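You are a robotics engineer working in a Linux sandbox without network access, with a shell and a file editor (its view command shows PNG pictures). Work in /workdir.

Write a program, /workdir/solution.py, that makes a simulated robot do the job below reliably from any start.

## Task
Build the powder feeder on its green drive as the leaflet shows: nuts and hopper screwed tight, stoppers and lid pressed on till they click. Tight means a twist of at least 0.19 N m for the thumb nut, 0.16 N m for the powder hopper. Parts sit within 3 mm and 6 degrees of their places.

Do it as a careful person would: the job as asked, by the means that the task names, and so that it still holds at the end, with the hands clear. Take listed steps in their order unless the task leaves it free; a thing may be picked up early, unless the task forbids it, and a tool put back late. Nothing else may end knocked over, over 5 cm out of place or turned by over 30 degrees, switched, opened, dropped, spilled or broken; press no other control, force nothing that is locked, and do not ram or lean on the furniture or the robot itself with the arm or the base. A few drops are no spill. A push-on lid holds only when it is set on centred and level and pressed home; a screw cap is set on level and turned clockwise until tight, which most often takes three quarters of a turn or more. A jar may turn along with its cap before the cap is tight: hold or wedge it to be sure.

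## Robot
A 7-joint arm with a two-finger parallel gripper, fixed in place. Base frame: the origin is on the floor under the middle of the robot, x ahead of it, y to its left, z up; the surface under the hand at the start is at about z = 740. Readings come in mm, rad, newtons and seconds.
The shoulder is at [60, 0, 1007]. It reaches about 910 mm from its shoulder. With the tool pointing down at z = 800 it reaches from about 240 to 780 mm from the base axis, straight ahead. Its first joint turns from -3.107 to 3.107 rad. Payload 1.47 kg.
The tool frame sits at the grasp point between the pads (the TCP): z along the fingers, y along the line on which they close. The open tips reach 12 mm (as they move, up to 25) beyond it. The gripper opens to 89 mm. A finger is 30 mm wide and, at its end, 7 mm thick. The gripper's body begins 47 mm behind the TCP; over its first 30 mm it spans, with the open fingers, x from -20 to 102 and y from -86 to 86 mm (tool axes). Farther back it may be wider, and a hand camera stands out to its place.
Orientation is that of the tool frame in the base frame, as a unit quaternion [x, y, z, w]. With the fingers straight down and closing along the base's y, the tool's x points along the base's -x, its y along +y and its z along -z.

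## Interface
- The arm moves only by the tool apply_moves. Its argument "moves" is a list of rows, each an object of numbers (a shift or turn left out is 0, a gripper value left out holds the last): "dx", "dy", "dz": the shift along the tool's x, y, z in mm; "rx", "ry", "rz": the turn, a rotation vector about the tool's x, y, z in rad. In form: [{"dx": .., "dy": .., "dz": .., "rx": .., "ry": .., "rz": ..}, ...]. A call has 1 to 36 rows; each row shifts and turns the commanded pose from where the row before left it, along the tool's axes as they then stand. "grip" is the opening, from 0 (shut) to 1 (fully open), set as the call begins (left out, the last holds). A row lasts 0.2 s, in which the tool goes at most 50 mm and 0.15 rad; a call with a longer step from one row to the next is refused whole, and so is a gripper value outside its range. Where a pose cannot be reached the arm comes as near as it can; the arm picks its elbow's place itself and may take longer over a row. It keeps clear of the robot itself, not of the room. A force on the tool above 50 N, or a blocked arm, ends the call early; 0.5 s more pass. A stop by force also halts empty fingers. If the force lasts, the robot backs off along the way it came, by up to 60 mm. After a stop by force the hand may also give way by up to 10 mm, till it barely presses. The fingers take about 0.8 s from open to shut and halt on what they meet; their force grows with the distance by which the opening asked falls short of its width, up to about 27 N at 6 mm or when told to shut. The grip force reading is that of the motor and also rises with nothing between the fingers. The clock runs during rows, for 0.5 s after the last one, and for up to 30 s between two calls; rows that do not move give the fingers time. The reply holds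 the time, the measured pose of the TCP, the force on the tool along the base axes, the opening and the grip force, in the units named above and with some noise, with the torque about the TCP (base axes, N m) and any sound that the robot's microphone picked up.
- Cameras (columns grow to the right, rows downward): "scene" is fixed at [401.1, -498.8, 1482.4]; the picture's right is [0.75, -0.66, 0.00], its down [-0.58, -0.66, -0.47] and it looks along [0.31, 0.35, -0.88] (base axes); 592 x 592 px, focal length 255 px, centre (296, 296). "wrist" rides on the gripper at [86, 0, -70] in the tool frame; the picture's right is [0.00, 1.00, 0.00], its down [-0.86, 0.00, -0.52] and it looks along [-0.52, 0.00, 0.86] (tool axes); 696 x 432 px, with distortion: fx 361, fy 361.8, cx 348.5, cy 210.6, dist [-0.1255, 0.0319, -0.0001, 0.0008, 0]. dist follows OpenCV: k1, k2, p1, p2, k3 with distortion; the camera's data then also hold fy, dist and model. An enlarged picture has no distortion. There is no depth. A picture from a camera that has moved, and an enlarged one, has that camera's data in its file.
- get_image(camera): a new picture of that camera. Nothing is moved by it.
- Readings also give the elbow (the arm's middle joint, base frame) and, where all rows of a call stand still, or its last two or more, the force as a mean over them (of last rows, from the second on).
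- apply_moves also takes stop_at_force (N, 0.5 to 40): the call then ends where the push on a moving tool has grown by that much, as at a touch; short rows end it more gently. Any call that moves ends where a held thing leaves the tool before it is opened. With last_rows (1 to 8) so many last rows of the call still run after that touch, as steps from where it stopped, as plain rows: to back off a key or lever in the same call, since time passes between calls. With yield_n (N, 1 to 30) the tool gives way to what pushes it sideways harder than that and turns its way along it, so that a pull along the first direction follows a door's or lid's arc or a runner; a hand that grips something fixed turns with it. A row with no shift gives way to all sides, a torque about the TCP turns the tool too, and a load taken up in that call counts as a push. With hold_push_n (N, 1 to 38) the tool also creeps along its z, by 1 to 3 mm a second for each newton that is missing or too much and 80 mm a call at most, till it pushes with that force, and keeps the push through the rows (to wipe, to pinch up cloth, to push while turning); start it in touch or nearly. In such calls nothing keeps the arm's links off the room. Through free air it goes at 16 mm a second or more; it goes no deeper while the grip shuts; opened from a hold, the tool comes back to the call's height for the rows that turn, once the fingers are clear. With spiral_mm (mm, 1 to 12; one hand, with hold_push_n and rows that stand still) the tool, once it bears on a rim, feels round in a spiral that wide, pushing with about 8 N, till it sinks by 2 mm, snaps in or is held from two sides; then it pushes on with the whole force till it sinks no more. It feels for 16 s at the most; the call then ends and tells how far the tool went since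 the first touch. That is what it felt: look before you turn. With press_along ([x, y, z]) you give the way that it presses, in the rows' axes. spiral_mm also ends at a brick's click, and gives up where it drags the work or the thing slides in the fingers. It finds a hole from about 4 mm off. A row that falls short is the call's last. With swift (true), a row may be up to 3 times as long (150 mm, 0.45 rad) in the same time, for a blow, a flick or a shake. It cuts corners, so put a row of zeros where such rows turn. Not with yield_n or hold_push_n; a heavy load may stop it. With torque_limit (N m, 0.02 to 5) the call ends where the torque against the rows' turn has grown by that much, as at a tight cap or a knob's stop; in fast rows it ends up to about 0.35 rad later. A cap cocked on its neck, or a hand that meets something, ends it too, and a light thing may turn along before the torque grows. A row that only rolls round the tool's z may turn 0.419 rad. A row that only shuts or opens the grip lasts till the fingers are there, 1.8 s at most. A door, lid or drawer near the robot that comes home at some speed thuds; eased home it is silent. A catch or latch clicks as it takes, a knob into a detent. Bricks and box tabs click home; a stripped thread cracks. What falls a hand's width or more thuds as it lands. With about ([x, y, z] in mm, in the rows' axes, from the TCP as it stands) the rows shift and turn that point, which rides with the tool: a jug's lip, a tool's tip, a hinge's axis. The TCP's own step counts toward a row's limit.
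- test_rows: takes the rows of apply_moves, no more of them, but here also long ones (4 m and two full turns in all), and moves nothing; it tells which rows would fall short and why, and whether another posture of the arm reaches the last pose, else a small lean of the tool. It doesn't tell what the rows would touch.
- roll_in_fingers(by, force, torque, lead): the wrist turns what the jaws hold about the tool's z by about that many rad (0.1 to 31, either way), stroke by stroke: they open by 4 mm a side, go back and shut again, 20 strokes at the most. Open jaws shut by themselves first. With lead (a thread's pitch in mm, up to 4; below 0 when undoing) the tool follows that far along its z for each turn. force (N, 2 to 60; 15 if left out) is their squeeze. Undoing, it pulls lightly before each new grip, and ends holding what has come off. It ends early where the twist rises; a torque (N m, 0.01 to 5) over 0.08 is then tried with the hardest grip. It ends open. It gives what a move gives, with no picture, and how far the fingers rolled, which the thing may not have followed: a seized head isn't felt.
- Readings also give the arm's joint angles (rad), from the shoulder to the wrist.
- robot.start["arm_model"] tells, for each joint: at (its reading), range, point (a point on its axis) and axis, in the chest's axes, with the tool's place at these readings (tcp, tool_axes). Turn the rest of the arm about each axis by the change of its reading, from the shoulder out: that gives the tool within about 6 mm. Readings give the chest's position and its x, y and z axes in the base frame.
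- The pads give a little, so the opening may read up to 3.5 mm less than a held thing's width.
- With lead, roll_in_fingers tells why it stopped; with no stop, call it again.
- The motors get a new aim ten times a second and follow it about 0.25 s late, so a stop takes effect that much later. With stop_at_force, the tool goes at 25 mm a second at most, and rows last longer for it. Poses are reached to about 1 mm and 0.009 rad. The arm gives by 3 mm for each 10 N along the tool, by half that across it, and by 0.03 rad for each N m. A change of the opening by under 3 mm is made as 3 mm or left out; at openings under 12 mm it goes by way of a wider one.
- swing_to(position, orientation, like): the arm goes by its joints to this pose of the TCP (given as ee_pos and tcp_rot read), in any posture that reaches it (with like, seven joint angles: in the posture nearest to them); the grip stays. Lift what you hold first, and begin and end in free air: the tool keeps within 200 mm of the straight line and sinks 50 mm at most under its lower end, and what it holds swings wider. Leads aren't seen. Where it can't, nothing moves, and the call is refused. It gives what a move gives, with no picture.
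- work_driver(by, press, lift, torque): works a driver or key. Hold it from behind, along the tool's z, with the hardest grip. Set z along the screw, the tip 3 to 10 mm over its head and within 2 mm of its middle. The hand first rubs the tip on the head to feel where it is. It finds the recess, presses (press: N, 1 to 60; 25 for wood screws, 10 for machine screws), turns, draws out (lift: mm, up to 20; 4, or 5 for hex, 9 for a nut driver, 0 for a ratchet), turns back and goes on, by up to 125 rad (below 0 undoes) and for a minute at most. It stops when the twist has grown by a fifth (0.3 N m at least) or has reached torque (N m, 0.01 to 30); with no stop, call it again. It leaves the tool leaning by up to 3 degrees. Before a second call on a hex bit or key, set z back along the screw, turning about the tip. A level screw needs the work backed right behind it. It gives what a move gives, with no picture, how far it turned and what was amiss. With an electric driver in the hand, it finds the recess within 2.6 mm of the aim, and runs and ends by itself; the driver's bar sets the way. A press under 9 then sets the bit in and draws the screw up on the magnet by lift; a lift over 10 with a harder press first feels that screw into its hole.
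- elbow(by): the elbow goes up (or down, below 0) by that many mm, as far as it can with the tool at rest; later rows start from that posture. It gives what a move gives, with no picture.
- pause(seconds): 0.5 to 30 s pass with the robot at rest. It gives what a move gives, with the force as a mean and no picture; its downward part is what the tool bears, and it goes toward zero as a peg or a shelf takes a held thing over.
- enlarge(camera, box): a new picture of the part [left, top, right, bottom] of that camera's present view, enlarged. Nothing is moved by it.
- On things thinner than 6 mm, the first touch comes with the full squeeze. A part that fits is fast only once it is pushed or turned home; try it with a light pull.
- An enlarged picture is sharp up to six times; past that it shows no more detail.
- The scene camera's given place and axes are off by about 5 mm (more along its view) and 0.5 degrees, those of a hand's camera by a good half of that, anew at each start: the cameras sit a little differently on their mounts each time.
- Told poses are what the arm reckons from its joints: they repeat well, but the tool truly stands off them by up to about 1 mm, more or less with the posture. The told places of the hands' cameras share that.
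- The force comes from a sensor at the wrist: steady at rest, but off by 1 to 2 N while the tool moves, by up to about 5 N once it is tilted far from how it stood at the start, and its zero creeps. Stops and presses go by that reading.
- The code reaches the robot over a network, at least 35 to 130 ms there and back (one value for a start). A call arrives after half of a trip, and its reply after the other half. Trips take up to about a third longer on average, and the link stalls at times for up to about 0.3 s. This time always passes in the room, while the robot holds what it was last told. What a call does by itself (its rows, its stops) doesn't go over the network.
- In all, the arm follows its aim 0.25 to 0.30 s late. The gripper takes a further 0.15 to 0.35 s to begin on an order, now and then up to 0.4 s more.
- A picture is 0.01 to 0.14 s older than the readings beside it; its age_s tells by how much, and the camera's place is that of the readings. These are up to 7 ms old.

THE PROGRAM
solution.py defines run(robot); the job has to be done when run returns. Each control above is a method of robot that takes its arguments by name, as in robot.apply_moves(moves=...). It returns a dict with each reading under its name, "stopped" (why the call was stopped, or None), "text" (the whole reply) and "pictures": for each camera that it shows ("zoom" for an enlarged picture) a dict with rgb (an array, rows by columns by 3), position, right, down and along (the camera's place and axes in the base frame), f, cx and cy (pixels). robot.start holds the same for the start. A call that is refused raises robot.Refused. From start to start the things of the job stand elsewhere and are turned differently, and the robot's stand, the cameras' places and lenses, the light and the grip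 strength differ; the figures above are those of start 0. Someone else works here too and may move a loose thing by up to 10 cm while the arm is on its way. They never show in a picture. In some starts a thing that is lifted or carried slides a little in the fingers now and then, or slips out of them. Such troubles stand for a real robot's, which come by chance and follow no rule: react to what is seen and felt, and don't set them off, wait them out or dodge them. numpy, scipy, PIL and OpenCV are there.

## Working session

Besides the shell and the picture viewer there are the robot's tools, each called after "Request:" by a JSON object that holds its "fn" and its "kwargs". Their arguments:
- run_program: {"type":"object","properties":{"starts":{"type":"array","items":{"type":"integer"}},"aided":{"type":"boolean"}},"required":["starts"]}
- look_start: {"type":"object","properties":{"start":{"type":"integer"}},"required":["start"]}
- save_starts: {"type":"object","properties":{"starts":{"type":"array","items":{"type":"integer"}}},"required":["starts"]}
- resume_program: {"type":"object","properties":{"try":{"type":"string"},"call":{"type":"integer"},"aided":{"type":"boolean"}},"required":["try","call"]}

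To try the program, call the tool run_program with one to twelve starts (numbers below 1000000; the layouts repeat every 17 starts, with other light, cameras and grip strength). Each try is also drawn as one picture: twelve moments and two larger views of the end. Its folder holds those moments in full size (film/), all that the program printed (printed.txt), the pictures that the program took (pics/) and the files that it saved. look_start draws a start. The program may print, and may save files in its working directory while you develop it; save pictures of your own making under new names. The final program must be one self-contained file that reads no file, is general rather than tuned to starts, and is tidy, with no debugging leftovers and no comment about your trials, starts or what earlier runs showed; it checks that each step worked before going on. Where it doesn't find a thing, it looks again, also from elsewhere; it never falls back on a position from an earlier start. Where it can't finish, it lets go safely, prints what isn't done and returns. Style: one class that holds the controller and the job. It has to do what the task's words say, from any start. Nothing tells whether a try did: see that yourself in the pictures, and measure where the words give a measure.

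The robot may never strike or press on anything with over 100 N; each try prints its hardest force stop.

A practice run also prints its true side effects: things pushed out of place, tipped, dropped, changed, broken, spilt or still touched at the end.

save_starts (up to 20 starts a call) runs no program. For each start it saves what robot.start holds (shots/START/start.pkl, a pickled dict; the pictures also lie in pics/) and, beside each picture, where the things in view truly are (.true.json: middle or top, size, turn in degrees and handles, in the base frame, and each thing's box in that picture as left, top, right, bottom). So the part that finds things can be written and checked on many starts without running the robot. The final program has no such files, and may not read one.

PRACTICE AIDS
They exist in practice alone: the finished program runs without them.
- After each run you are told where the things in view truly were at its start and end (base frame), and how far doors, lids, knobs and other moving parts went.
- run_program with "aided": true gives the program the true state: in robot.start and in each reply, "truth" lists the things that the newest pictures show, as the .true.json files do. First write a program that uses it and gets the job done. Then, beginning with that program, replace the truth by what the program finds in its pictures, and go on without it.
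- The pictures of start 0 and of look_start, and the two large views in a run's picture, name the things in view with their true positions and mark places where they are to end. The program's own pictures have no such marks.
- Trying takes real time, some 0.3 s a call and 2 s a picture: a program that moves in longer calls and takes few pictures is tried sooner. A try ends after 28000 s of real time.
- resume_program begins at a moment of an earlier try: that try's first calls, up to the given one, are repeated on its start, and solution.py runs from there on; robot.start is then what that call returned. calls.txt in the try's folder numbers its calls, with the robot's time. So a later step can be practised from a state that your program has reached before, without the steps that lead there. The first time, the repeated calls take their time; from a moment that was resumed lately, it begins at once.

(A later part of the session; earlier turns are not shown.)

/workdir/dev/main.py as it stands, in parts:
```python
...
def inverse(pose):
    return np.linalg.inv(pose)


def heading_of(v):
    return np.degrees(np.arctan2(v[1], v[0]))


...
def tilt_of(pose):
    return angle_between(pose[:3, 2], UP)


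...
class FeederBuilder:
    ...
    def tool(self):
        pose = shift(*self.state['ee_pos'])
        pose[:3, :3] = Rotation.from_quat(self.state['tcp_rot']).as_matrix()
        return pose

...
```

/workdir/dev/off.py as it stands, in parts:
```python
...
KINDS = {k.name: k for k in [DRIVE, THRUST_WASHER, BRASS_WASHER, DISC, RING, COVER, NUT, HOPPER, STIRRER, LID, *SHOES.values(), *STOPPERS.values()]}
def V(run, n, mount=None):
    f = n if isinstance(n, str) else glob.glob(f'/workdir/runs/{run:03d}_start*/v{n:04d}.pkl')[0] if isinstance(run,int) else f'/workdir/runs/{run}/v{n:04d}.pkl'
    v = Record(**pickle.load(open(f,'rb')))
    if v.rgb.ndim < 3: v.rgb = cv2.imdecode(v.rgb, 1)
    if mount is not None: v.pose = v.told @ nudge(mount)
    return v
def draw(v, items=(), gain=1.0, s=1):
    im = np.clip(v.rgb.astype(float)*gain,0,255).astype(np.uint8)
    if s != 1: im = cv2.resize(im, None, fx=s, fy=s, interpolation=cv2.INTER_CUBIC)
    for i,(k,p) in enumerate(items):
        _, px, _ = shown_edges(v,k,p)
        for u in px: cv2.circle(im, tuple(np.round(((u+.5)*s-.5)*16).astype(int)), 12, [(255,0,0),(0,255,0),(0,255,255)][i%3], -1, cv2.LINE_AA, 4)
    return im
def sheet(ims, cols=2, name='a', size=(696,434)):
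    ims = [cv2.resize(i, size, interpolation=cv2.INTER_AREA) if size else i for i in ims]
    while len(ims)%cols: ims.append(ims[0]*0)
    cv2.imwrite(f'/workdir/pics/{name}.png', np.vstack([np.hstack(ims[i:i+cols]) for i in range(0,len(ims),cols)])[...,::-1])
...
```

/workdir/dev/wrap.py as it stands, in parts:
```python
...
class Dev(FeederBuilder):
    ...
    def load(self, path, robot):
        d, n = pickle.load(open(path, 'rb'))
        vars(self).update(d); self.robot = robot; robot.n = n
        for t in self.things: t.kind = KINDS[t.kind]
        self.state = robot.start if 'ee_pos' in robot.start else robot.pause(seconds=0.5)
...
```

Request:
{"fn": "run_program", "kwargs": {"starts": [157,150,152,146], "aided": true}}

```text
start 157: the program ran to its end; ended at 1516 s after 588 calls; force stops 0; side effects: none; picture: runs/028_start157/film.png
truly, at the start (base frame, mm): white thrust washer middle [712.0, 85.0, 771.0], turned 90.0 degrees; metering disc middle [791.0, -411.0, 748.0], turned 90.0 degrees; chamber ring middle [756.0, -239.0, 753.0], turned 65.0 degrees; chamber cover middle [546.0, -252.0, 752.0], turned -59.0 degrees; brass washer middle [660.0, 80.0, 771.0], turned 90.0 degrees; brass washer middle [660.0, 130.0, 771.0], turned 90.0 degrees; spreader shoe middle [608.0, 80.0, 760.0], turned 90.0 degrees; suction shoe middle [608.0, 130.0, 760.0], turned 90.0 degrees; stirrer middle [785.0, 120.0, 795.0], turned 90.0 degrees; thumb nut middle [698.0, 186.0, 770.0], turned 103.0 degrees; thumb nut middle [650.0, 168.0, 770.0], turned 93.0 degrees; gas stopper middle [608.0, 180.0, 768.0], turned 90.0 degrees; outlet stopper middle [608.0, 230.0, 768.0], turned 90.0 degrees; powder hopper middle [680.0, -369.0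, 788.0], turned -73.0 degrees; hopper lid middle [803.0, 230.0, 757.0], turned 70.0 degrees
truly, at the end (base frame, mm): chamber cover middle [650.0, -80.0, 818.0], turned -90.0 degrees; brass washer middle [651.0, -141.0, 816.0], turned 63.0 degrees; brass washer middle [651.0, -19.0, 816.0], turned 136.0 degrees; spreader shoe middle [624.0, -63.0, 812.0], turned 20.0 degrees; suction shoe middle [624.0, -96.0, 812.0], turned 80.0 degrees; thumb nut middle [650.0, -19.0, 826.0], turned 91.0 degrees; thumb nut middle [650.0, -141.0, 826.0], turned 17.0 degrees; gas stopper middle [614.0, -22.0, 820.0], turned 96.0 degrees; outlet stopper middle [613.0, -138.0, 820.0], turned 61.0 degrees; powder hopper middle [666.0, -80.0, 864.0], turned -52.0 degrees; hopper lid middle [666.0, -80.0, 921.0], turned 49.0 degrees
Looking again: the metering disc slipped out of the fingers.
Looking again: the thumb nut slipped out of the fingers.
Looking again: the thumb nut is not where it was seen.
Looking again: the thumb nut is not where it was seen.
The feeder is built.

start 150: the program ran to its end; ended at 1158 s after 456 calls; force stops 0; side effects: none; picture: runs/028_start150/film.png
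truly, at the start (base frame, mm): white thrust washer middle [712.0, 85.0, 771.0], turned 90.0 degrees; metering disc middle [828.0, -374.0, 748.0], turned 126.0 degrees; chamber ring middle [748.0, -200.0, 753.0], turned 86.0 degrees; chamber cover middle [498.0, -268.0, 752.0], turned -51.0 degrees; brass washer middle [660.0, 80.0, 771.0], turned 90.0 degrees; brass washer middle [660.0, 130.0, 771.0], turned 90.0 degrees; spreader shoe middle [608.0, 80.0, 760.0], turned 90.0 degrees; suction shoe middle [608.0, 130.0, 760.0], turned 90.0 degrees; stirrer middle [785.0, 120.0, 795.0], turned 90.0 degrees; thumb nut middle [697.0, 166.0, 770.0], turned 93.0 degrees; thumb nut middle [646.0, 174.0, 770.0], turned 72.0 degrees; gas stopper middle [608.0, 180.0, 768.0], turned 90.0 degrees; outlet stopper middle [608.0, 230.0, 768.0], turned 90.0 degrees; powder hopper middle [645.0, -324.0, 788.0], turned -67.0 degrees; hopper lid middle [853.0, 217.0, 757.0], turned 78.0 degrees
truly, at the end (base frame, mm): chamber ring middle [651.0, -80.0, 793.0], turned 66.0 degrees; chamber cover middle [651.0, -80.0, 818.0], turned -90.0 degrees; brass washer middle [650.0, -141.0, 816.0], turned 71.0 degrees; brass washer middle [651.0, -19.0, 816.0], turned 98.0 degrees; spreader shoe middle [625.0, -63.0, 812.0], turned 20.0 degrees; suction shoe middle [625.0, -97.0, 812.0], turned 80.0 degrees; thumb nut middle [650.0, -19.0, 826.0], turned 43.0 degrees; thumb nut middle [650.0, -141.0, 826.0], turned -14.0 degrees; gas stopper middle [614.0, -22.0, 820.0], turned 81.0 degrees; outlet stopper middle [614.0, -138.0, 820.0], turned 61.0 degrees; powder hopper middle [667.0, -80.0, 864.0], turned -42.0 degrees; hopper lid middle [667.0, -80.0, 921.0], turned 58.0 degrees
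Looking again: the metering disc sits too high.
The feeder is built.

start 152: the program ran to its end; ended at 1310 s after 491 calls; force stops 0; side effects: none; picture: runs/028_start152/film.png
truly, at the start (base frame, mm): white thrust washer middle [712.0, 85.0, 771.0], turned 90.0 degrees; metering disc middle [779.0, -374.0, 748.0], turned 88.0 degrees; chamber ring middle [774.0, -209.0, 753.0], turned 62.0 degrees; chamber cover middle [576.0, -273.0, 752.0], turned -61.0 degrees; brass washer middle [660.0, 80.0, 771.0], turned 90.0 degrees; brass washer middle [660.0, 130.0, 771.0], turned 90.0 degrees; spreader shoe middle [608.0, 80.0, 760.0], turned 90.0 degrees; suction shoe middle [608.0, 130.0, 760.0], turned 90.0 degrees; stirrer middle [785.0, 120.0, 795.0], turned 90.0 degrees; thumb nut middle [685.0, 185.0, 770.0], turned 92.0 degrees; thumb nut middle [684.0, 230.0, 770.0], turned 111.0 degrees; gas stopper middle [608.0, 180.0, 768.0], turned 90.0 degrees; outlet stopper middle [608.0, 230.0, 768.0], turned 90.0 degrees; powder hopper middle [684.0, -438.0, 788.0], turned -80.0 degrees; hopper lid middle [796.0, 198.0, 757.0], turned 74.0 degrees
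truly, at the end (base frame, mm): chamber ring middle [651.0, -79.0, 793.0], turned 52.0 degrees; chamber cover middle [651.0, -80.0, 818.0], turned -90.0 degrees; brass washer middle [651.0, -19.0, 816.0], turned 72.0 degrees; brass washer middle [651.0, -141.0, 816.0], turned 61.0 degrees; spreader shoe middle [625.0, -63.0, 812.0], turned 110.0 degrees; suction shoe middle [625.0, -98.0, 812.0], turned 80.0 degrees; thumb nut middle [650.0, -19.0, 826.0], turned 43.0 degrees; thumb nut middle [650.0, -141.0, 826.0], turned -70.0 degrees; gas stopper middle [614.0, -22.0, 821.0], turned 81.0 degrees; outlet stopper middle [614.0, -138.0, 820.0], turned 60.0 degrees; powder hopper middle [667.0, -80.0, 864.0], turned -87.0 degrees; hopper lid middle [667.0, -81.0, 921.0], turned 54.0 degrees
Looking again: the fingers missed the metering disc.
Looking again: the stirrer does not show in its place.
The feeder is built.

start 146: the program ran to its end; ended at 1243 s after 475 calls; force stops 0; side effects: none; picture: runs/028_start146/film.png
truly, at the start (base frame, mm): white thrust washer middle [712.0, 85.0, 771.0], turned 90.0 degrees; metering disc middle [772.0, -412.0, 748.0], turned 102.0 degrees; chamber ring middle [746.0, -187.0, 753.0], turned 85.0 degrees; chamber cover middle [585.0, -302.0, 752.0], turned -81.0 degrees; brass washer middle [660.0, 80.0, 771.0], turned 90.0 degrees; brass washer middle [660.0, 130.0, 771.0], turned 90.0 degrees; spreader shoe middle [608.0, 80.0, 760.0], turned 90.0 degrees; suction shoe middle [608.0, 130.0, 760.0], turned 90.0 degrees; stirrer middle [785.0, 120.0, 795.0], turned 90.0 degrees; thumb nut middle [701.0, 183.0, 770.0], turned 91.0 degrees; thumb nut middle [647.0, 222.0, 770.0],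 turned 108.0 degrees; gas stopper middle [608.0, 180.0, 768.0], turned 90.0 degrees; outlet stopper middle [608.0, 230.0, 768.0], turned 90.0 degrees; powder hopper middle [629.0, -445.0, 788.0], turned -91.0 degrees; hopper lid middle [862.0, 233.0, 757.0], turned 111.0 degrees
truly, at the end (base frame, mm): chamber ring middle [650.0, -80.0, 793.0], turned 74.0 degrees; chamber cover middle [651.0, -79.0, 818.0], turned -90.0 degrees; brass washer middle [651.0, -19.0, 816.0], turned 74.0 degrees; brass washer middle [650.0, -141.0, 816.0], turned 60.0 degrees; spreader shoe middle [625.0, -63.0, 812.0], turned 20.0 degrees; suction shoe middle [625.0, -96.0, 812.0], turned 80.0 degrees; thumb nut middle [650.0, -19.0, 826.0], turned 65.0 degrees; thumb nut middle [650.0, -141.0, 826.0], turned -64.0 degrees; gas stopper middle [613.0, -21.0, 820.0], turned 80.0 degrees; outlet stopper middle [614.0, -137.0, 820.0], turned 37.0 degrees; powder hopper middle [667.0, -79.0, 864.0], turned -55.0 degrees; hopper lid middle [667.0, -80.0, 922.0], turned 111.0 degrees
Looking again: the chamber cover slipped out of the fingers.
The feeder is built.
```

View /workdir/runs/028_start157/film.png

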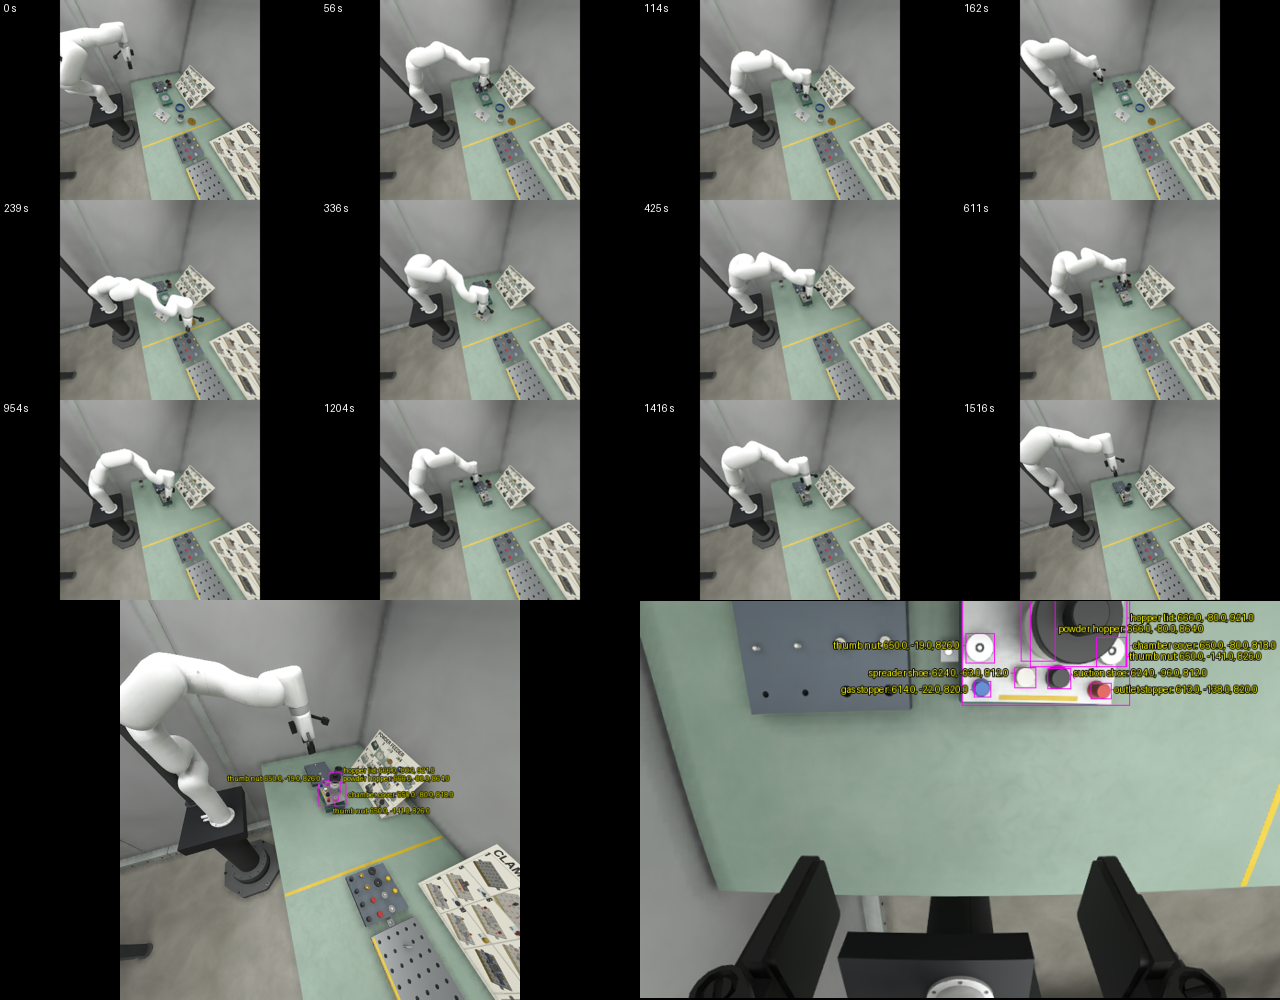

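```bash
cd /workdir; cp dev/main.py dev/main_v3.py; for s in 150 152; do echo == $s; dev/sum 028_start$s | awk '/PICK metering/{f=1} /PICK chamber ring/{f=0} f'; done; echo; dev/sum 028_start152 | awk '/PICK stirrer/{f=1} /PICK hopper lid/{f=0} f'
```

```text
== 150
PICK metering disc
first metering disc [ 828.24 -374.43 741.38] 0.96
second metering disc [ 828.02 -374.47 741.75] [ 828.12 -374.45 741.81] 0.0 0.84 0.16
 true [ 828. -374. 748.] [740. 756.] tilt 0 yaw 126.0
grasp [ 821.8 -372.64 776.36] -15.99 42.0 0.0 19.2 54.57 0.0 False
in hand metering disc [ 0.43 0.12 -0.32] [ 0.13 -0.27 0.12] 0.9
 true [ 828. -374. 748.] [740. 756.] tilt 0 yaw 126.0
in hand metering disc [-0.08 -0.01 0.1 ] [-0.2 0.09 -0.18] 0.79
 true [650. -80. 826.] [818. 834.] tilt 0 yaw 96.0 in tool [-14.34 0.13 25.05]
short by -0.0 [-0.26 0.69 0.02]
height metering disc [0.31 0.49 3.76] [0.32 0.47 4.03] 0.47
 true [650. -79. 796.] [788. 804.] tilt 0 yaw 96.0
MISHAP the metering disc sits too high
inspect metering disc [650.23 -79.27 797.46] 0.28 -33.66 0.74
 true [650. -79. 796.] [788. 804.] tilt 0 yaw 96.0
== 152
PICK metering disc
first metering disc [ 778.91 -374.46 741. ] 0.9
second metering disc [ 778.51 -374.36 741.44] [ 778.8 -374.45 742.02] 0.0 0.71 0.26
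 true [ 779. -374. 748.] [740. 756.] tilt 0 yaw 88.0
grasp [ 776.38 -373.19 776.67] -27.5 24.0 0.0 19.2 35.83 0.0 False
MISHAP the fingers missed the metering disc
LOCATE v0074 upset []
PICK metering disc
first metering disc [ 770.67 -430.08 740.91] 0.86
second metering disc [ 770.7 -430.03 741.21] [ 770.68 -430.05 741.1 ] 0.0 0.79 0.04
 true [ 771. -430. 748.] [740. 756.] tilt 0 yaw 88.0
PICK powder hopper
first powder hopper [ 683.82 -438.33 740.64] 0.7
second powder hopper [ 684. -438.25 740.64] [ 683.88 -438.27 740.49] 0.0 0.7 0.12
 true [ 684. -438. 788.] [740. 836.] tilt 0 yaw -80.0
grasp [ 683.04 -437.68 839.79] -35.08 18.0 0.0 54 23.74 0.0 True
in hand powder hopper [ 0.59 0.22 -0.38] [-0.01 0.13 -0. ] 0.73
 true [ 684. -438. 788.] [740. 836.] tilt 0 yaw -80.0
in hand powder hopper [-0.04 -0. 0.01] [-0.07 0.06 -0.02] 0.8
 true [439. -90. 813.] [765. 861.] tilt 0 yaw -90.0 in tool [-15.51 0.48 49.64]
PICK metering disc
first metering disc [ 770.89 -430.07 741.28] 0.91
second metering disc [ 770.71 -429.85 741.42] [ 770.82 -429.99 741.79] 0.0 0.8 0.19
 true [ 771. -430. 748.] [740. 756.] tilt 0 yaw 88.0
grasp [ 767.82 -426.26 776.69] -51.16 36.0 0.0 19.2 49.22 0.0 False
in hand metering disc [-0.64 0.06 0.63] [-0.2 -0.01 -0.15] 0.8
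 true [ 770. -430. 748.] [740. 756.] tilt 0 yaw 88.0
in hand metering disc [-0.05 -0.09 -0.07] [-0.49 0.23 -0.34] 0.65
 true [649. -80. 823.] [815. 832.] tilt 1 yaw 99.0 in tool [-12.99 0.16 25.42]
short by 1.74 [-0.12 0.24 1.75]
height metering disc [-0.01 0.39 0.97] [0.05 0.34 1.47] 0.59
 true [650. -80. 796.] [788. 804.] tilt 0 yaw 101.0

PICK stirrer
first stirrer [784.88 120.37 746.13] 0.89
second stirrer [785.73 120.17 746.29] [784.98 120.22 745.12] 29.72 0.6 0.36
 true [785. 120. 795.] [744. 846.] tilt 0 yaw 90.0
grasp [783.79 120.02 858.23] 9.43 12.0 0.0 12 23.48 0.0 False
in hand stirrer [-2.65 -0.09 2.7 ] [-0.23 1.89 -0.52] 0.5
 true [785. 120. 795.] [744. 846.] tilt 0 yaw 90.0
in hand stirrer [ 2.36 0.01 -1.84] [ 0.1 -1.55 -1.14] 0.66
 true [666. -80. 978.] [ 927. 1030.] tilt 1 yaw 80.0 in tool [-12.36 -0. 61.98]
SLID
in hand stirrer [-10.25 -0.61 3.28] [-0.72 7.56 1.65] 0.28
 true [668. -80. 881.] [830. 932.] tilt 1 yaw 79.0 in tool [-13.36 0.16 61.07]
in hand stirrer [-12.3 0.33 -3.39] [ 0.87 17.05 -1.95] 0.2
 true [668. -80. 881.] [830. 933.] tilt 1 yaw 79.0 in tool [-13.36 0.16 61.07]
blocked 3.19 [3.28 0.25 3.18]
short by 1.89 [6.45 1.33 1.91]
height stirrer [ 0.51 1.8 -4.54] [ 0.08 1.79 -5.36] 0.27
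 true [668. -79. 881.] [828. 933.] tilt 3 yaw 81.0
MISHAP the stirrer does not show in its place
inspect stirrer [668.11 -79.69 881.17] 2.46 46.75 0.64
 true [668. -79. 881.] [828. 933.] tilt 3 yaw 81.0
```

```bash
cd /workdir && grep -n -B1 -E "^(in hand stirrer|height stirrer)" runs/028_start152/log.txt | grep pic; grep -B1 -E "^height metering" runs/028_start150/log.txt | grep pic; cat dev/last.py; for s in 157 150 152 146; do dev/sum 028_start$s | grep -E "^(in hand stirrer|height stirrer|height meter|height white thr|SLID|blocked)" ; echo; done
```

```text
802-  pic v0433
807-  pic v0436
820-  pic v0442
823-  pic v0443
833-  pic v0448
  pic v0068
from off import *
import glob, sys, os
run=sys.argv[1]; d=sorted(glob.glob(f'/workdir/runs/{run}*'))[0] if run!='-' else sorted(glob.glob('/workdir/runs/*'))[-1]
ns=sorted(int(f[-8:-4]) for f in glob.glob(d+'/v*.pkl'))
sel=[int(a) for a in sys.argv[2:]] or ns[-4:]
sel=[ns[a] if a<0 else a for a in sel]
ims=[]
for n in sel:
    v=V(os.path.basename(d),n); im=draw(v,[(KINDS[v.hint[0]],v.hint[1])] if v.hint and not os.environ.get('BARE') else [],float(os.environ.get('GAIN',1.2)))
    cv2.putText(im,str(n),(5,20),0,.7,(255,255,0),2); ims.append(im)
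sheet(ims,cols=2 if len(ims)<=4 else 3,size=(696,434) if len(ims)<=4 else (522,326)); print(sel)
height white thrust washer [0.36 0.28 0.61] [0.19 0.35 0.36] 0.7
height metering disc [-0.19 0.19 0.68] [-0.13 0.13 1.16] 0.82
SLID
in hand stirrer [-0.72 0.03 1. ] [-0.1 1. -0.81] 0.53
in hand stirrer [ 0.75 0.05 -0.58] [ 0.12 -0.91 -1.18] 0.62
SLID
in hand stirrer [-17.03 -0.22 10.01] [-0.21 11.4 2.26] 0.22
in hand stirrer [-16.28 1.27 -1.84] [ 5.27 -39.43 -11.33] 0.0
blocked 5.19 [ 3.7 -0.39 5.2 ]
in hand stirrer [-0.13 0.06 2.51] [ 0.07 -3.2 0.61] 0.63
SLID
height stirrer [-0.05 -0.72 3.13] [-0.02 -0.72 3.19] 0.37

height white thrust washer [ 0.45 -0.39 0.44] [ 0. -0.19 -0.21] 0.69
height metering disc [0.31 0.49 3.76] [0.32 0.47 4.03] 0.47
in hand stirrer [0.19 0.46 0.05] [ 0.17 0.69 -0.2 ] 0.66
in hand stirrer [ 0.91 0.08 -0.76] [ 0.06 -0.29 0.17] 0.73
height stirrer [ 0.8 0.05 -0.35] [ 0.17 0.07 -1.53] 0.39

height white thrust washer [0.18 0.02 0.55] [0.05 0.07 0.37] 0.64
height metering disc [-0.01 0.39 0.97] [0.05 0.34 1.47] 0.59
in hand stirrer [-2.65 -0.09 2.7 ] [-0.23 1.89 -0.52] 0.5
in hand stirrer [ 2.36 0.01 -1.84] [ 0.1 -1.55 -1.14] 0.66
SLID
in hand stirrer [-10.25 -0.61 3.28] [-0.72 7.56 1.65] 0.28
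in hand stirrer [-12.3 0.33 -3.39] [ 0.87 17.05 -1.95] 0.2
blocked 3.19 [3.28 0.25 3.18]
height stirrer [ 0.51 1.8 -4.54] [ 0.08 1.79 -5.36] 0.27

height white thrust washer [0.03 0.13 0.11] [0.05 0.12 0.13] 0.68
height metering disc [-0.45 0.05 0.65] [-0.32 -0.06 1.41] 0.74
blocked 8.13 [ 0.07 -0.71 8.13]
in hand stirrer [0.18 0.14 0.14] [ 0.41 0.65 -0.27] 0.62
in hand stirrer [-1.04 -0.04 5.42] [-0.8 -0.98 3.36] 0.66
SLID
height stirrer [-0.03 -0.22 -7.35] [-0.02 -0.22 -7.35] 0.38
blocked 17.87 [ 0.53 -0.29 17.92]
```

```bash
cd /workdir && cat > /tmp/a.py <<'E'
from off import *
ims=[]
for r,n in [('028_start152',433),('028_start152',436),('028_start152',442),('028_start152',448),('028_start150',68),('028_start157',None)]:
    if n is None: continue
    v=V(r,n); im=draw(v,[(KINDS[v.hint[0]],v.hint[1])],1.2); cv2.putText(im,str(n),(5,20),0,.7,(255,255,0),2); ims.append(im)
sheet(ims,cols=2)
E
dev/py /tmp/a.py; dev/lg 028_start157 | awk '/PICK stirrer/{f=1} /PICK hopper lid/{f=0} f' | cut -c1-200; dev/lg 028_start146 | awk '/PICK stirrer/{f=1} /PICK hopper lid/{f=0} f' | cut -c1-200 | tail -22
```

```text
PICK stirrer
 #522 {4, 'grip': 1.0} [666. -79.8 950.6] F [ 0. -0.9 0.2] Mz -0.01 gap 89.0 
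 #523 {9} [730.2 111.2 922. ] F [-0.5 -1.2 -0.3] Mz 0.06 gap 89.0 
first stirrer [784.82 120.34 746.3 ] 0.89
 #525 {5} [784.4 120.2 893.6] F [-0.3 -1.3 -0.1] Mz 0.03 gap 89.0 
second stirrer [785.36 120.48 745.64] [784.88 120.39 744.91] 29.52 0.63 0.26
 true [785. 120. 795.] [744. 846.] tilt 0 yaw 90.0
STATE plan526 after call 526
grasp [783.68 120.19 858.02] 9.43 12.0 0.0 12 23.49 0.0 False
 #527 {4, 'grip': 0.27} [784.3 120.2 893.6] F [-0.3 -1.1 0. ] Mz 0.02 gap 24.3 
 #528 {4} [784.3 120. 892.5] F [-0.4 -1.2 0. ] Mz 0.03 gap 24.3 
 #529 {3} [783.7 120.5 879.2] F [-0.3 -1.1 0.1] Mz 0.03 gap 24.3 
 #530 {11, 'stop_at_force': 5} [783.9 120.6 857.4] F [-0.3 -1. 0. ] Mz 0.03 gap 24.3 
 #531 {4, 'grip': 0.0} [783.9 120.6 857.5] F [-0.2 -1.1 0.2] Mz 0.03 gap 12.2 
in hand stirrer [-0.72 0.03 1. ] [-0.1 1. -0.81] 0.53
 true [785. 121. 795.] [744. 846.] tilt 0 yaw 90.0
 #533 {9} [783.6 120.4 912.6] F [-0.2 -1.1 -0.4] Mz 0.02 gap 12.2 
 #534 {24} [ 665. -79.8 1041.3] F [-0.3 -1.2 -0.3] Mz 0.03 gap 12.2 
in hand stirrer [ 0.75 0.05 -0.58] [ 0.12 -0.91 -1.18] 0.62
 true [666. -80. 979.] [ 928. 1030.] tilt 0 yaw 80.0 in tool [-12.28 0.35 61.09]
SLID
place [664.41 -79.66 942.11] -1.48 13.01 0.0
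 #536 {3} [ 663.8 -79.7 1029.4] F [-0.2 -1.2 -0.6] Mz 0.03 gap 12.2 
 #537 {3} [ 664.6 -80. 1029.2] F [-0.3 -1.2 -0.3] Mz 0.03 gap 12.2 
 (real s 9.76 )
 #538 {36, 'stop_at_force': 5} [665.6 -80.2 992.8] F [-0.2 -1.1 -0.1] Mz 0.03 gap 11.5 
 (real s 13.62 )
 #539 {36, 'stop_at_force': 5} [666.7 -79.7 955.8] F [-1.3 -2.1 0.2] Mz 0.03 gap 11.5 
 (real s 8.61 )
 #540 {18, 'stop_at_force': 5} [667.4 -80. 947.4] F [ 0.6 -1.6 0.3] Mz 0.03 gap 11.5 stopped in row 14: TOUCH
 #541 {8, 'stop_at_force': 5} [667.5 -80. 947.3] F [ 0.2 -1.4 0.6] Mz 0.03 gap 11.5 stopped in row 6: TOUCH
in hand stirrer [-17.03 -0.22 10.01] [-0.21 11.4 2.26] 0.22
 true [668. -80. 881.] [829. 933.] tilt 2 yaw 78.0 in tool [-14.79 0.17 64.63]
in hand stirrer [-16.28 1.27 -1.84] [ 5.27 -39.43 -11.33] 0.0
 true [668. -80. 881.] [829. 933.] tilt 2 yaw 78.0 in tool [-14.79 0.17 64.63]
blocked 5.19 [ 3.7 -0.39 5.2 ]
 (real s 41.56 )
 #544 {10, 'hold_push_n': 6, 'spiral_mm': 2.5, 'press_along': [-0.23, 0.0, 0.97]} [669.6 -79.9 946.2] F [-0.7 -1.3 4.3] Mz 0.02 gap 12.2 | the tool went since the first touch: [1.7, 0.0, -1.2]
 #545 {7, 'stop_at_force': 5} [669.5 -79.9 946.3] F [-0.2 -1.3 1.1] Mz 0.03 gap 12.2 stopped in row 6: TOUCH
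short by 4.19 [ 5.26 -0.03 4.19]
 #546 {26} [ 668.9 -79.6 1035.8] F [-0.3 -1.2 -0.3] Mz 0.03 gap 12.2 
in hand stirrer [-0.13 0.06 2.51] [ 0.07 -3.2 0.61] 0.63
 true [668. -79. 970.] [ 918. 1022.] tilt 3 yaw 81.0 in tool [-15.65 -0.29 63.92]
SLID
place [663.23 -79.55 944.48] -0.85 16.21 0.0
 #548 {3} [ 662.8 -79.5 1032.1] F [-0.4 -1.3 -0.3] Mz 0.04 gap 12.2 
 #549 {36, 'stop_at_force': 5} [662.3 -78.9 994.3] F [-0.3 -1.1 -0.2] Mz 0.04 gap 12.2 
 (real s 9.14 )
 #550 {36, 'stop_at_force': 5} [662.2 -79.2 956.7] F [-0.3 -1.3 -0.2] Mz 0.04 gap 12.2 
 #551 {19, 'stop_at_force': 5} [662.2 -79.3 946.2] F [ 0.2 -1.4 0.5] Mz 0.05 gap 12.2 stopped in row 16: TOUCH
 #552 {5, 'stop_at_force': 5} [662.1 -79.5 946. ] F [ 0.1 -1.2 1. ] Mz 0.05 gap 12.2 stopped in row 5: TOUCH
short by 1.52 [-0.67 -0.01 1.54]
 #553 {4, 'grip': 0.21} [662.2 -79.6 946.1] F [-0.4 -1.1 0.1] Mz 0.04 gap 18.9 
 #554 {7} [661.7 -79.1 979.8] F [-0.5 -0.9 -0.2] Mz 0.03 gap 18.9 
height stirrer [-0.05 -0.72 3.13] [-0.02 -0.72 3.19] 0.37
 true [666. -80. 881.] [829. 932.] tilt 1 yaw 80.0
STATE pick555 after call 555
 #427 {4, 'grip': 0.0} [783.8 119.8 856.7] F [ 0.4 -0.7 0.8] Mz 0.01 gap 12.0 
in hand stirrer [0.18 0.14 0.14] [ 0.41 0.65 -0.27] 0.62
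 true [785. 120. 795.] [744. 846.] tilt 0 yaw 90.0
 #429 {9} [783.5 119.8 912.3] F [0.1 0. 0.2] Mz -0.02 gap 12.0 
 #430 {24} [ 665.8 -79.6 1039.9] F [ 0.3 -0.5 0.3] Mz 0.0 gap 11.6 
in hand stirrer [-1.04 -0.04 5.42] [-0.8 -0.98 3.36] 0.66
 true [667. -80. 973.] [ 922. 1024.] tilt 0 yaw 78.0 in tool [-13.06 0.48 65.62]
SLID
place [665.04 -79.03 947.74] -7.17 13.2 0.0
 #432 {3} [ 665.4 -79.3 1034.3] F [ 0.3 -0.2 0.2] Mz 0.0 gap 11.6 
 (real s 8.51 )
 #433 {36, 'stop_at_force': 5} [ 666.1 -79.7 1003.2] F [ 0.2 -0.4 0.2] Mz 0.0 gap 11.6 stopped in row 36: TOUCH
 (real s 13.94 )
 #434 {36, 'stop_at_force': 5} [667.6 -79.5 967. ] F [-1.7 -0.1 0.2] Mz 0.02 gap 11.6 
 (real s 11.63 )
 #435 {22, 'stop_at_force': 5} [669. -79.4 947.7] F [-1.3 -0.5 4.6] Mz 0.01 gap 11.6 
short by -0.04 [ 3.77 -0.3 -0.04]
 #436 {4, 'grip': 0.21} [669. -79.4 947.7] F [ 0.3 -0.6 0.4] Mz 0.01 gap 18.8 
 #437 {7} [668.5 -79.5 976.4] F [ 0.2 -0.5 0.3] Mz 0.0 gap 18.8 
height stirrer [-0.03 -0.22 -7.35] [-0.02 -0.22 -7.35] 0.38
 true [668. -80. 881.] [829. 933.] tilt 3 yaw 72.0
STATE pick438 after call 438
```

View /workdir/pics/a.png

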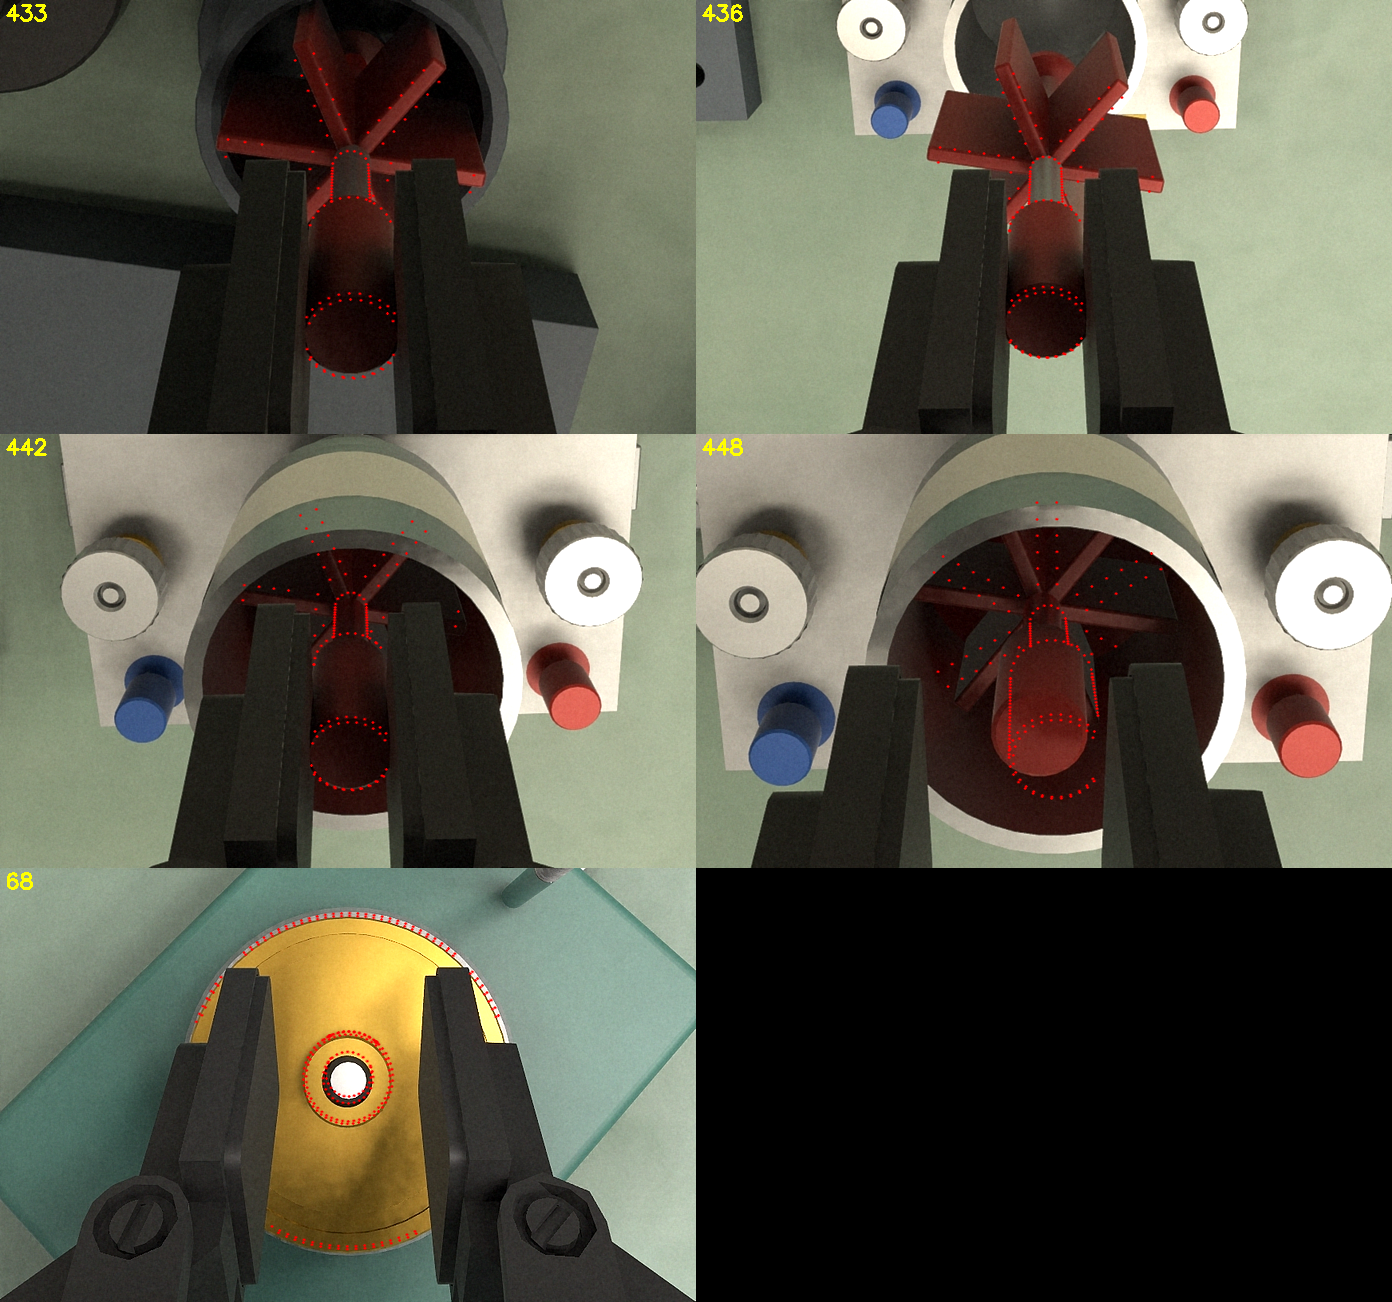

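```bash
cd /workdir && ls runs/028_start157 | grep -v "^v0\|^state" ; sed -n 536,541p runs/028_start157/calls.txt | cut -c1-300; dev/lg 028_start150 | awk '/PICK stirrer/{f=1} /PICK hopper lid/{f=0} f' | cut -c1-200 | tail -12
cat > /tmp/a.py <<'E'
from plan import *
import re
for r in ('028_start157','028_start146'):
    fs=sorted(glob.glob(f'/workdir/runs/{r}/state_p*.pkl'),key=lambda f:int(re.findall(r'\d+',f)[-1]))
    for f in fs:
        d,n=pickle.load(open(f,'rb'))
        if 'plan' not in f: continue
        v=V(r,n); g=d['goal']; c=inverse(g)@v.tool
        print(r,n,c[:3,3],Rotation.from_matrix(c[:3,:3]).as_rotvec(degrees=True))
E
dev/py /tmp/a.py
```

```text
calls.txt
film
film.png
log.txt
pics
printed.txt
solution.py
536 1375.1 s apply_moves
537 1376.3 s apply_moves
538 1384.2 s apply_moves
539 1392.0 s apply_moves
540 1395.5 s apply_moves
541 1397.3 s apply_moves
 #415 {3} [ 666.2 -79.7 1031.5] F [0. 0. 0.1] Mz 0.01 gap 12.0 
 #416 {3} [ 664.8 -79.5 1031. ] F [0.2 0.3 0. ] Mz 0.0 gap 12.0 
 #417 {36, 'stop_at_force': 5} [665.7 -79.4 994.4] F [0.1 0.2 0. ] Mz 0.0 gap 12.0 
 (real s 8.84 )
 #418 {36, 'stop_at_force': 5} [666.4 -79.5 958.3] F [0.2 0.4 0.3] Mz -0.01 gap 12.0 
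 #419 {18, 'stop_at_force': 5} [666.2 -79.9 944.2] F [0.2 0. 0.5] Mz 0.0 gap 12.0 stopped in row 18: TOUCH
short by 0.09 [ 0.48 -0.28 0.09]
 #420 {4, 'grip': 0.21} [666.2 -79.8 944.2] F [0.2 0.1 0.3] Mz 0.0 gap 18.8 
 #421 {7} [666.6 -79.8 978.7] F [0.3 0.2 0.1] Mz -0.02 gap 18.8 
height stirrer [ 0.8 0.05 -0.35] [ 0.17 0.07 -1.53] 0.39
 true [667. -80. 881.] [830. 932.] tilt 0 yaw 80.0
STATE pick422 after call 422
028_start157 35 [ 0.09  0.22 -0.63] [ 0.1  -0.15  0.04]
028_start157 59 [-0.11  0.13  0.67] [0.06 0.13 0.04]
028_start157 78 [-0.16 -0.73  0.1 ] [ 0.39 -0.22 -0.1 ]
028_start157 112 [ 0.44 -0.28 -0.23] [-0.04  0.07 -0.06]
028_start157 133 [-0.64  0.3  -0.18] [ 0.03  0.03 -0.01]
028_start157 152 [-0.04  0.05  0.55] [ 0.02 -0.16  0.02]
028_start157 172 [-0.23  0.47 -0.3 ] [ 0.02  0.26 -0.31]
028_start157 193 [0.03 0.41 0.75] [ 0.24  0.1  -0.06]
028_start157 213 [0.17 0.4  0.39] [-0.07  0.3  -0.33]
028_start157 285 [-0.46  0.58 -0.02] [ 0.08  0.02 -0.08]
028_start157 322 [-0.26  0.16  0.53] [ 0.    0.15 -0.08]
028_start157 392 [ 0.66  0.38 -0.55] [-0.04  0.22 -0.02]
028_start157 410 [-0.04  0.66  0.54] [-0.09 -0.07  0.23]
028_start157 430 [-0.11  0.57  0.35] [0.13 0.18 0.08]
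028_start157 462 [-0.18 -0.21  0.55] [ 0.14  0.08 -0.11]
028_start157 492 [-0.8   0.81 -0.25] [ 0.27  0.13 -0.19]
028_start157 526 [ 0.8   0.07 -0.02] [0.03 0.13 0.01]
028_start157 560 [-0.74 -0.26  0.61] [-0.1  -0.02 -0.13]
028_start146 35 [-0.4   0.45  0.36] [ 0.09 -0.05 -0.1 ]
028_start146 54 [-0.41  0.41 -0.43] [-0.33  0.16 -0.06]
028_start146 78 [0.23 0.2  0.76] [-0.15  0.02  0.  ]
028_start146 98 [-0.26  0.34  0.11] [-0.04 -0.06  0.  ]
028_start146 130 [ 0.21 -0.18 -0.01] [-0.14  0.28  0.04]
028_start146 154 [ 0.14 -0.25  0.36] [-0.17 -0.09  0.06]
028_start146 173 [ 0.43 -0.14  0.11] [ 0.05 -0.3  -0.27]
028_start146 192 [ 0.31  0.25 -0.85] [ 0.1  -0.01  0.19]
028_start146 226 [ 0.37  0.12 -0.19] [-0.14  0.01 -0.24]
028_start146 298 [-0.73 -0.14  0.11] [-0.04 -0.16 -0.07]
028_start146 316 [-0.42 -0.02  0.48] [-0.28 -0.13  0.04]
028_start146 333 [0.14 0.57 0.31] [-0.45  0.13  0.02]
028_start146 362 [-0.42  0.21  0.62] [-0.16 -0.   -0.19]
028_start146 389 [-1.02  0.72 -0.08] [ 0.03 -0.01  0.01]
028_start146 419 [ 0.73  0.24 -0.53] [-0.09  0.17  0.04]
028_start146 443 [0.85 0.55 0.9 ] [ 0.01 -0.15  0.06]
```

```bash
cd /workdir && cat > /tmp/a.py <<'E'
from plan import *
for r,ns in (('028_start157',range(522,556)),('028_start146',range(415,438)),('028_start152',range(425,449)),('028_start150',range(400,423))):
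    for n in ns:
        try: v=V(r,n)
        except: continue
        print(r,n,v.tool[:3,3],'z',v.tool[:3,2].round(4)*57.3,'lean %.2f'%(180-tilt_of(v.tool)),'h %.2f'%(heading_of(v.tool[:3,1])+90))
E
dev/py /tmp/a.py; grep "^place" runs/028_start15[02]/log.txt | awk '$3>935 || $4>935'; for s in 157 146; do grep -E "^(place|short)" runs/028_start$s/log.txt; done
```

```text
028_start157 524 [730.2 111.2 922. ] z [ 19.08   3.27 -53.93] lean 19.74 h 9.18
028_start157 526 [784.4 120.2 893.6] z [ 11.87   2.01 -56.02] lean 12.13 h 9.42
028_start157 532 [783.9 120.6 857.5] z [ 11.83   2.01 -56.03] lean 12.09 h 9.43
028_start157 535 [ 665.   -79.8 1041.3] z [ 12.18   0.07 -55.99] lean 12.27 h -0.26
028_start157 542 [667.5 -80.  947.3] z [ 13.23  -0.07 -55.75] lean 13.35 h -1.31
028_start157 543 [667.5 -80.  947.3] z [ 13.2   -0.06 -55.76] lean 13.32 h -1.31
028_start157 547 [ 668.9  -79.6 1035.8] z [ 12.93   0.29 -55.82] lean 13.04 h -0.25
028_start157 555 [661.7 -79.1 979.8] z [ 15.73  -0.22 -55.1 ] lean 15.93 h -1.05
028_start146 417 [731.4 110.9 922.6] z [ 19.26   3.07 -53.88] lean 19.90 h 8.97
028_start146 419 [784.2 119.8 893.2] z [ 11.94   1.89 -56.01] lean 12.17 h 9.35
028_start146 428 [783.8 119.8 856.7] z [ 11.93   1.89 -56.01] lean 12.17 h 9.37
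028_start146 431 [ 665.8  -79.6 1039.9] z [ 12.19  -0.14 -55.99] lean 12.28 h -0.67
028_start152 425 [731.1 111.8 922.8] z [ 19.33   3.26 -53.84] lean 20.01 h 8.99
028_start152 427 [783.9 119.7 893.6] z [ 11.82   1.92 -56.03] lean 12.06 h 9.33
028_start152 433 [784.1 120.2 857.5] z [ 11.55   2.32 -56.07] lean 11.86 h 9.32
028_start152 436 [ 665.4  -79.8 1041.2] z [ 11.67  -0.27 -56.1 ] lean 11.76 h -0.49
028_start152 442 [666.8 -80.  943.5] z [ 13.21  -0.09 -55.75] lean 13.33 h -1.48
028_start152 443 [666.8 -80.  943.5] z [ 13.28  -0.07 -55.74] lean 13.40 h -1.48
028_start152 448 [669.9 -75.3 975.5] z [ 13.44   0.21 -55.7 ] lean 13.57 h -0.55
028_start150 400 [731.8 111.5 922.8] z [ 19.38   3.08 -53.83] lean 20.03 h 9.22
028_start150 402 [784.1 120.3 894.1] z [ 11.88   2.03 -56.02] lean 12.14 h 9.43
028_start150 409 [784.2 120.4 858.6] z [ 11.86   2.02 -56.02] lean 12.12 h 9.46
028_start150 412 [ 665.3  -80.2 1042.6] z [ 12.04  -0.1  -56.02] lean 12.14 h -0.51
028_start150 422 [666.6 -79.8 978.7] z [ 11.98  -0.11 -56.03] lean 12.07 h -0.50
runs/028_start150/log.txt:place [665.62 -79.77 944.11] -0.47 12.22 0.0
runs/028_start150/log.txt:place [662.51 -79.46 952.68] -4.64 30.08 0.0
runs/028_start152/log.txt:place [663.13 -80.09 940.31] -1.46 13.64 0.0
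runs/028_start152/log.txt:place [664.93 -79.96 950.69] -5.02 11.94 0.0
place [649.65 -79.66 810.42] -22.58 0.11 6.0
short by -1.52 [0.19 0.09 4.48]
place [645.97 -76.55 822.57] -39.25 36.03 0.0
short by 1.83 [-0.34  0.26  1.82]
place [ 628.36 -117.87  819.79] -28.89 0.0 0.0
short by 0.51 [ 0.4  -0.35  0.68]
place [666.19 -79.81 842.14] -85.41 0.82 0.0
short by -0.04 [-0.11  0.4  -0.04]
place [649.7 -18.7 840.4] -7.46 0.32 6.0
short by -1.2 [0.14 0.29 4.8 ]
place [ 650.03 -140.86  839.91] -12.35 0.23 6.0
short by -0.71 [0.44 0.08 5.29]
place [641.38 -23.56 847.56] 29.01 39.33 0.0
short by -0.26 [-1.11 -0.34 -0.27]
place [ 650.22 -140.78  857.95] -14.05 0.16 0.0
short by 0.15 [ 0.11 -0.08  0.15]
place [624.25 -96.45 843.75] 3.13 0.23 0.0
short by 0.25 [-0.06  0.37  0.25]
place [624.08 -62.23 844.02] -62.06 0.16 0.0
short by 0.38 [ 0.58 -0.22  0.38]
place [ 612.81 -137.43  848.7 ] -7.6 0.16 0.0
short by -0.2 [ 0.28 -0.53 -0.2 ]
place [613.49 -21.47 848.79] 8.11 0.26 0.0
short by -1.09 [ 0.49  0.06 -1.09]
place [665.96 -79.63 915.6 ] -7.79 0.11 0.0
short by -0.5 [ 0.48 -0.55 -0.49]
place [664.41 -79.66 942.11] -1.48 13.01 0.0
short by 4.19 [ 5.26 -0.03  4.19]
place [663.23 -79.55 944.48] -0.85 16.21 0.0
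short by 1.52 [-0.67 -0.01  1.54]
place [664.38 -79.48 951.18] -2.92 18.02 0.0
short by 0.32 [0.17 0.04 0.32]
place [649.87 -79.71 809.48] -22.53 0.26 6.0
short by -0.38 [0.3  0.27 5.62]
place [647.18 -77.26 822.61] -40.07 30.08 0.0
short by 1.29 [-0.32  0.27  1.29]
place [668.59 -40.13 820.46] -25.27 0.11 0.0
short by 0.14 [ 0.67 -0.2   0.14]
place [666.04 -79.89 840.17] -87.34 0.26 0.0
short by -0.17 [ 0.18  0.69 -0.17]
place [650.55 -18.73 840.13] -2.41 0.11 6.0
short by -1.13 [ 0.23 -0.17  4.87]
place [ 650.15 -140.8   839.31] -7.46 0.41 6.0
short by -0.01 [-0.4  -0.17  5.99]
place [649.54 -18.84 858.15] 5.76 0.23 0.0
short by 0.25 [0.16 0.3  0.25]
place [ 649.89 -140.7   858.36] -9.11 0.0 0.0
short by 0.14 [-0.14  0.31  0.14]
place [624.15 -96.38 843.43] 3.39 0.26 0.0
short by 0.07 [0.24 0.26 0.07]
place [624.71 -62.67 843.62] -61.68 0.11 0.0
short by 0.18 [ 0.15 -0.09  0.18]
place [ 613.73 -137.3   848.9 ] -7.21 0.11 0.0
short by -1.3 [ 0.05 -0.38 -1.3 ]
place [613.37 -21.24 848.47] 8.48 0.11 0.0
short by -1.07 [ 0.12 -0.04 -1.07]
place [665.79 -79.15 915.87] -8.05 5.87 0.0
short by -0.47 [ 0.28  0.01 -0.47]
place [665.04 -79.03 947.74] -7.17 13.2 0.0
short by -0.04 [ 3.77 -0.3  -0.04]
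place [661.59 -80.54 952.63] 16.36 35.95 0.0
short by -0.33 [ 0.6  -0.52 -0.29]
```

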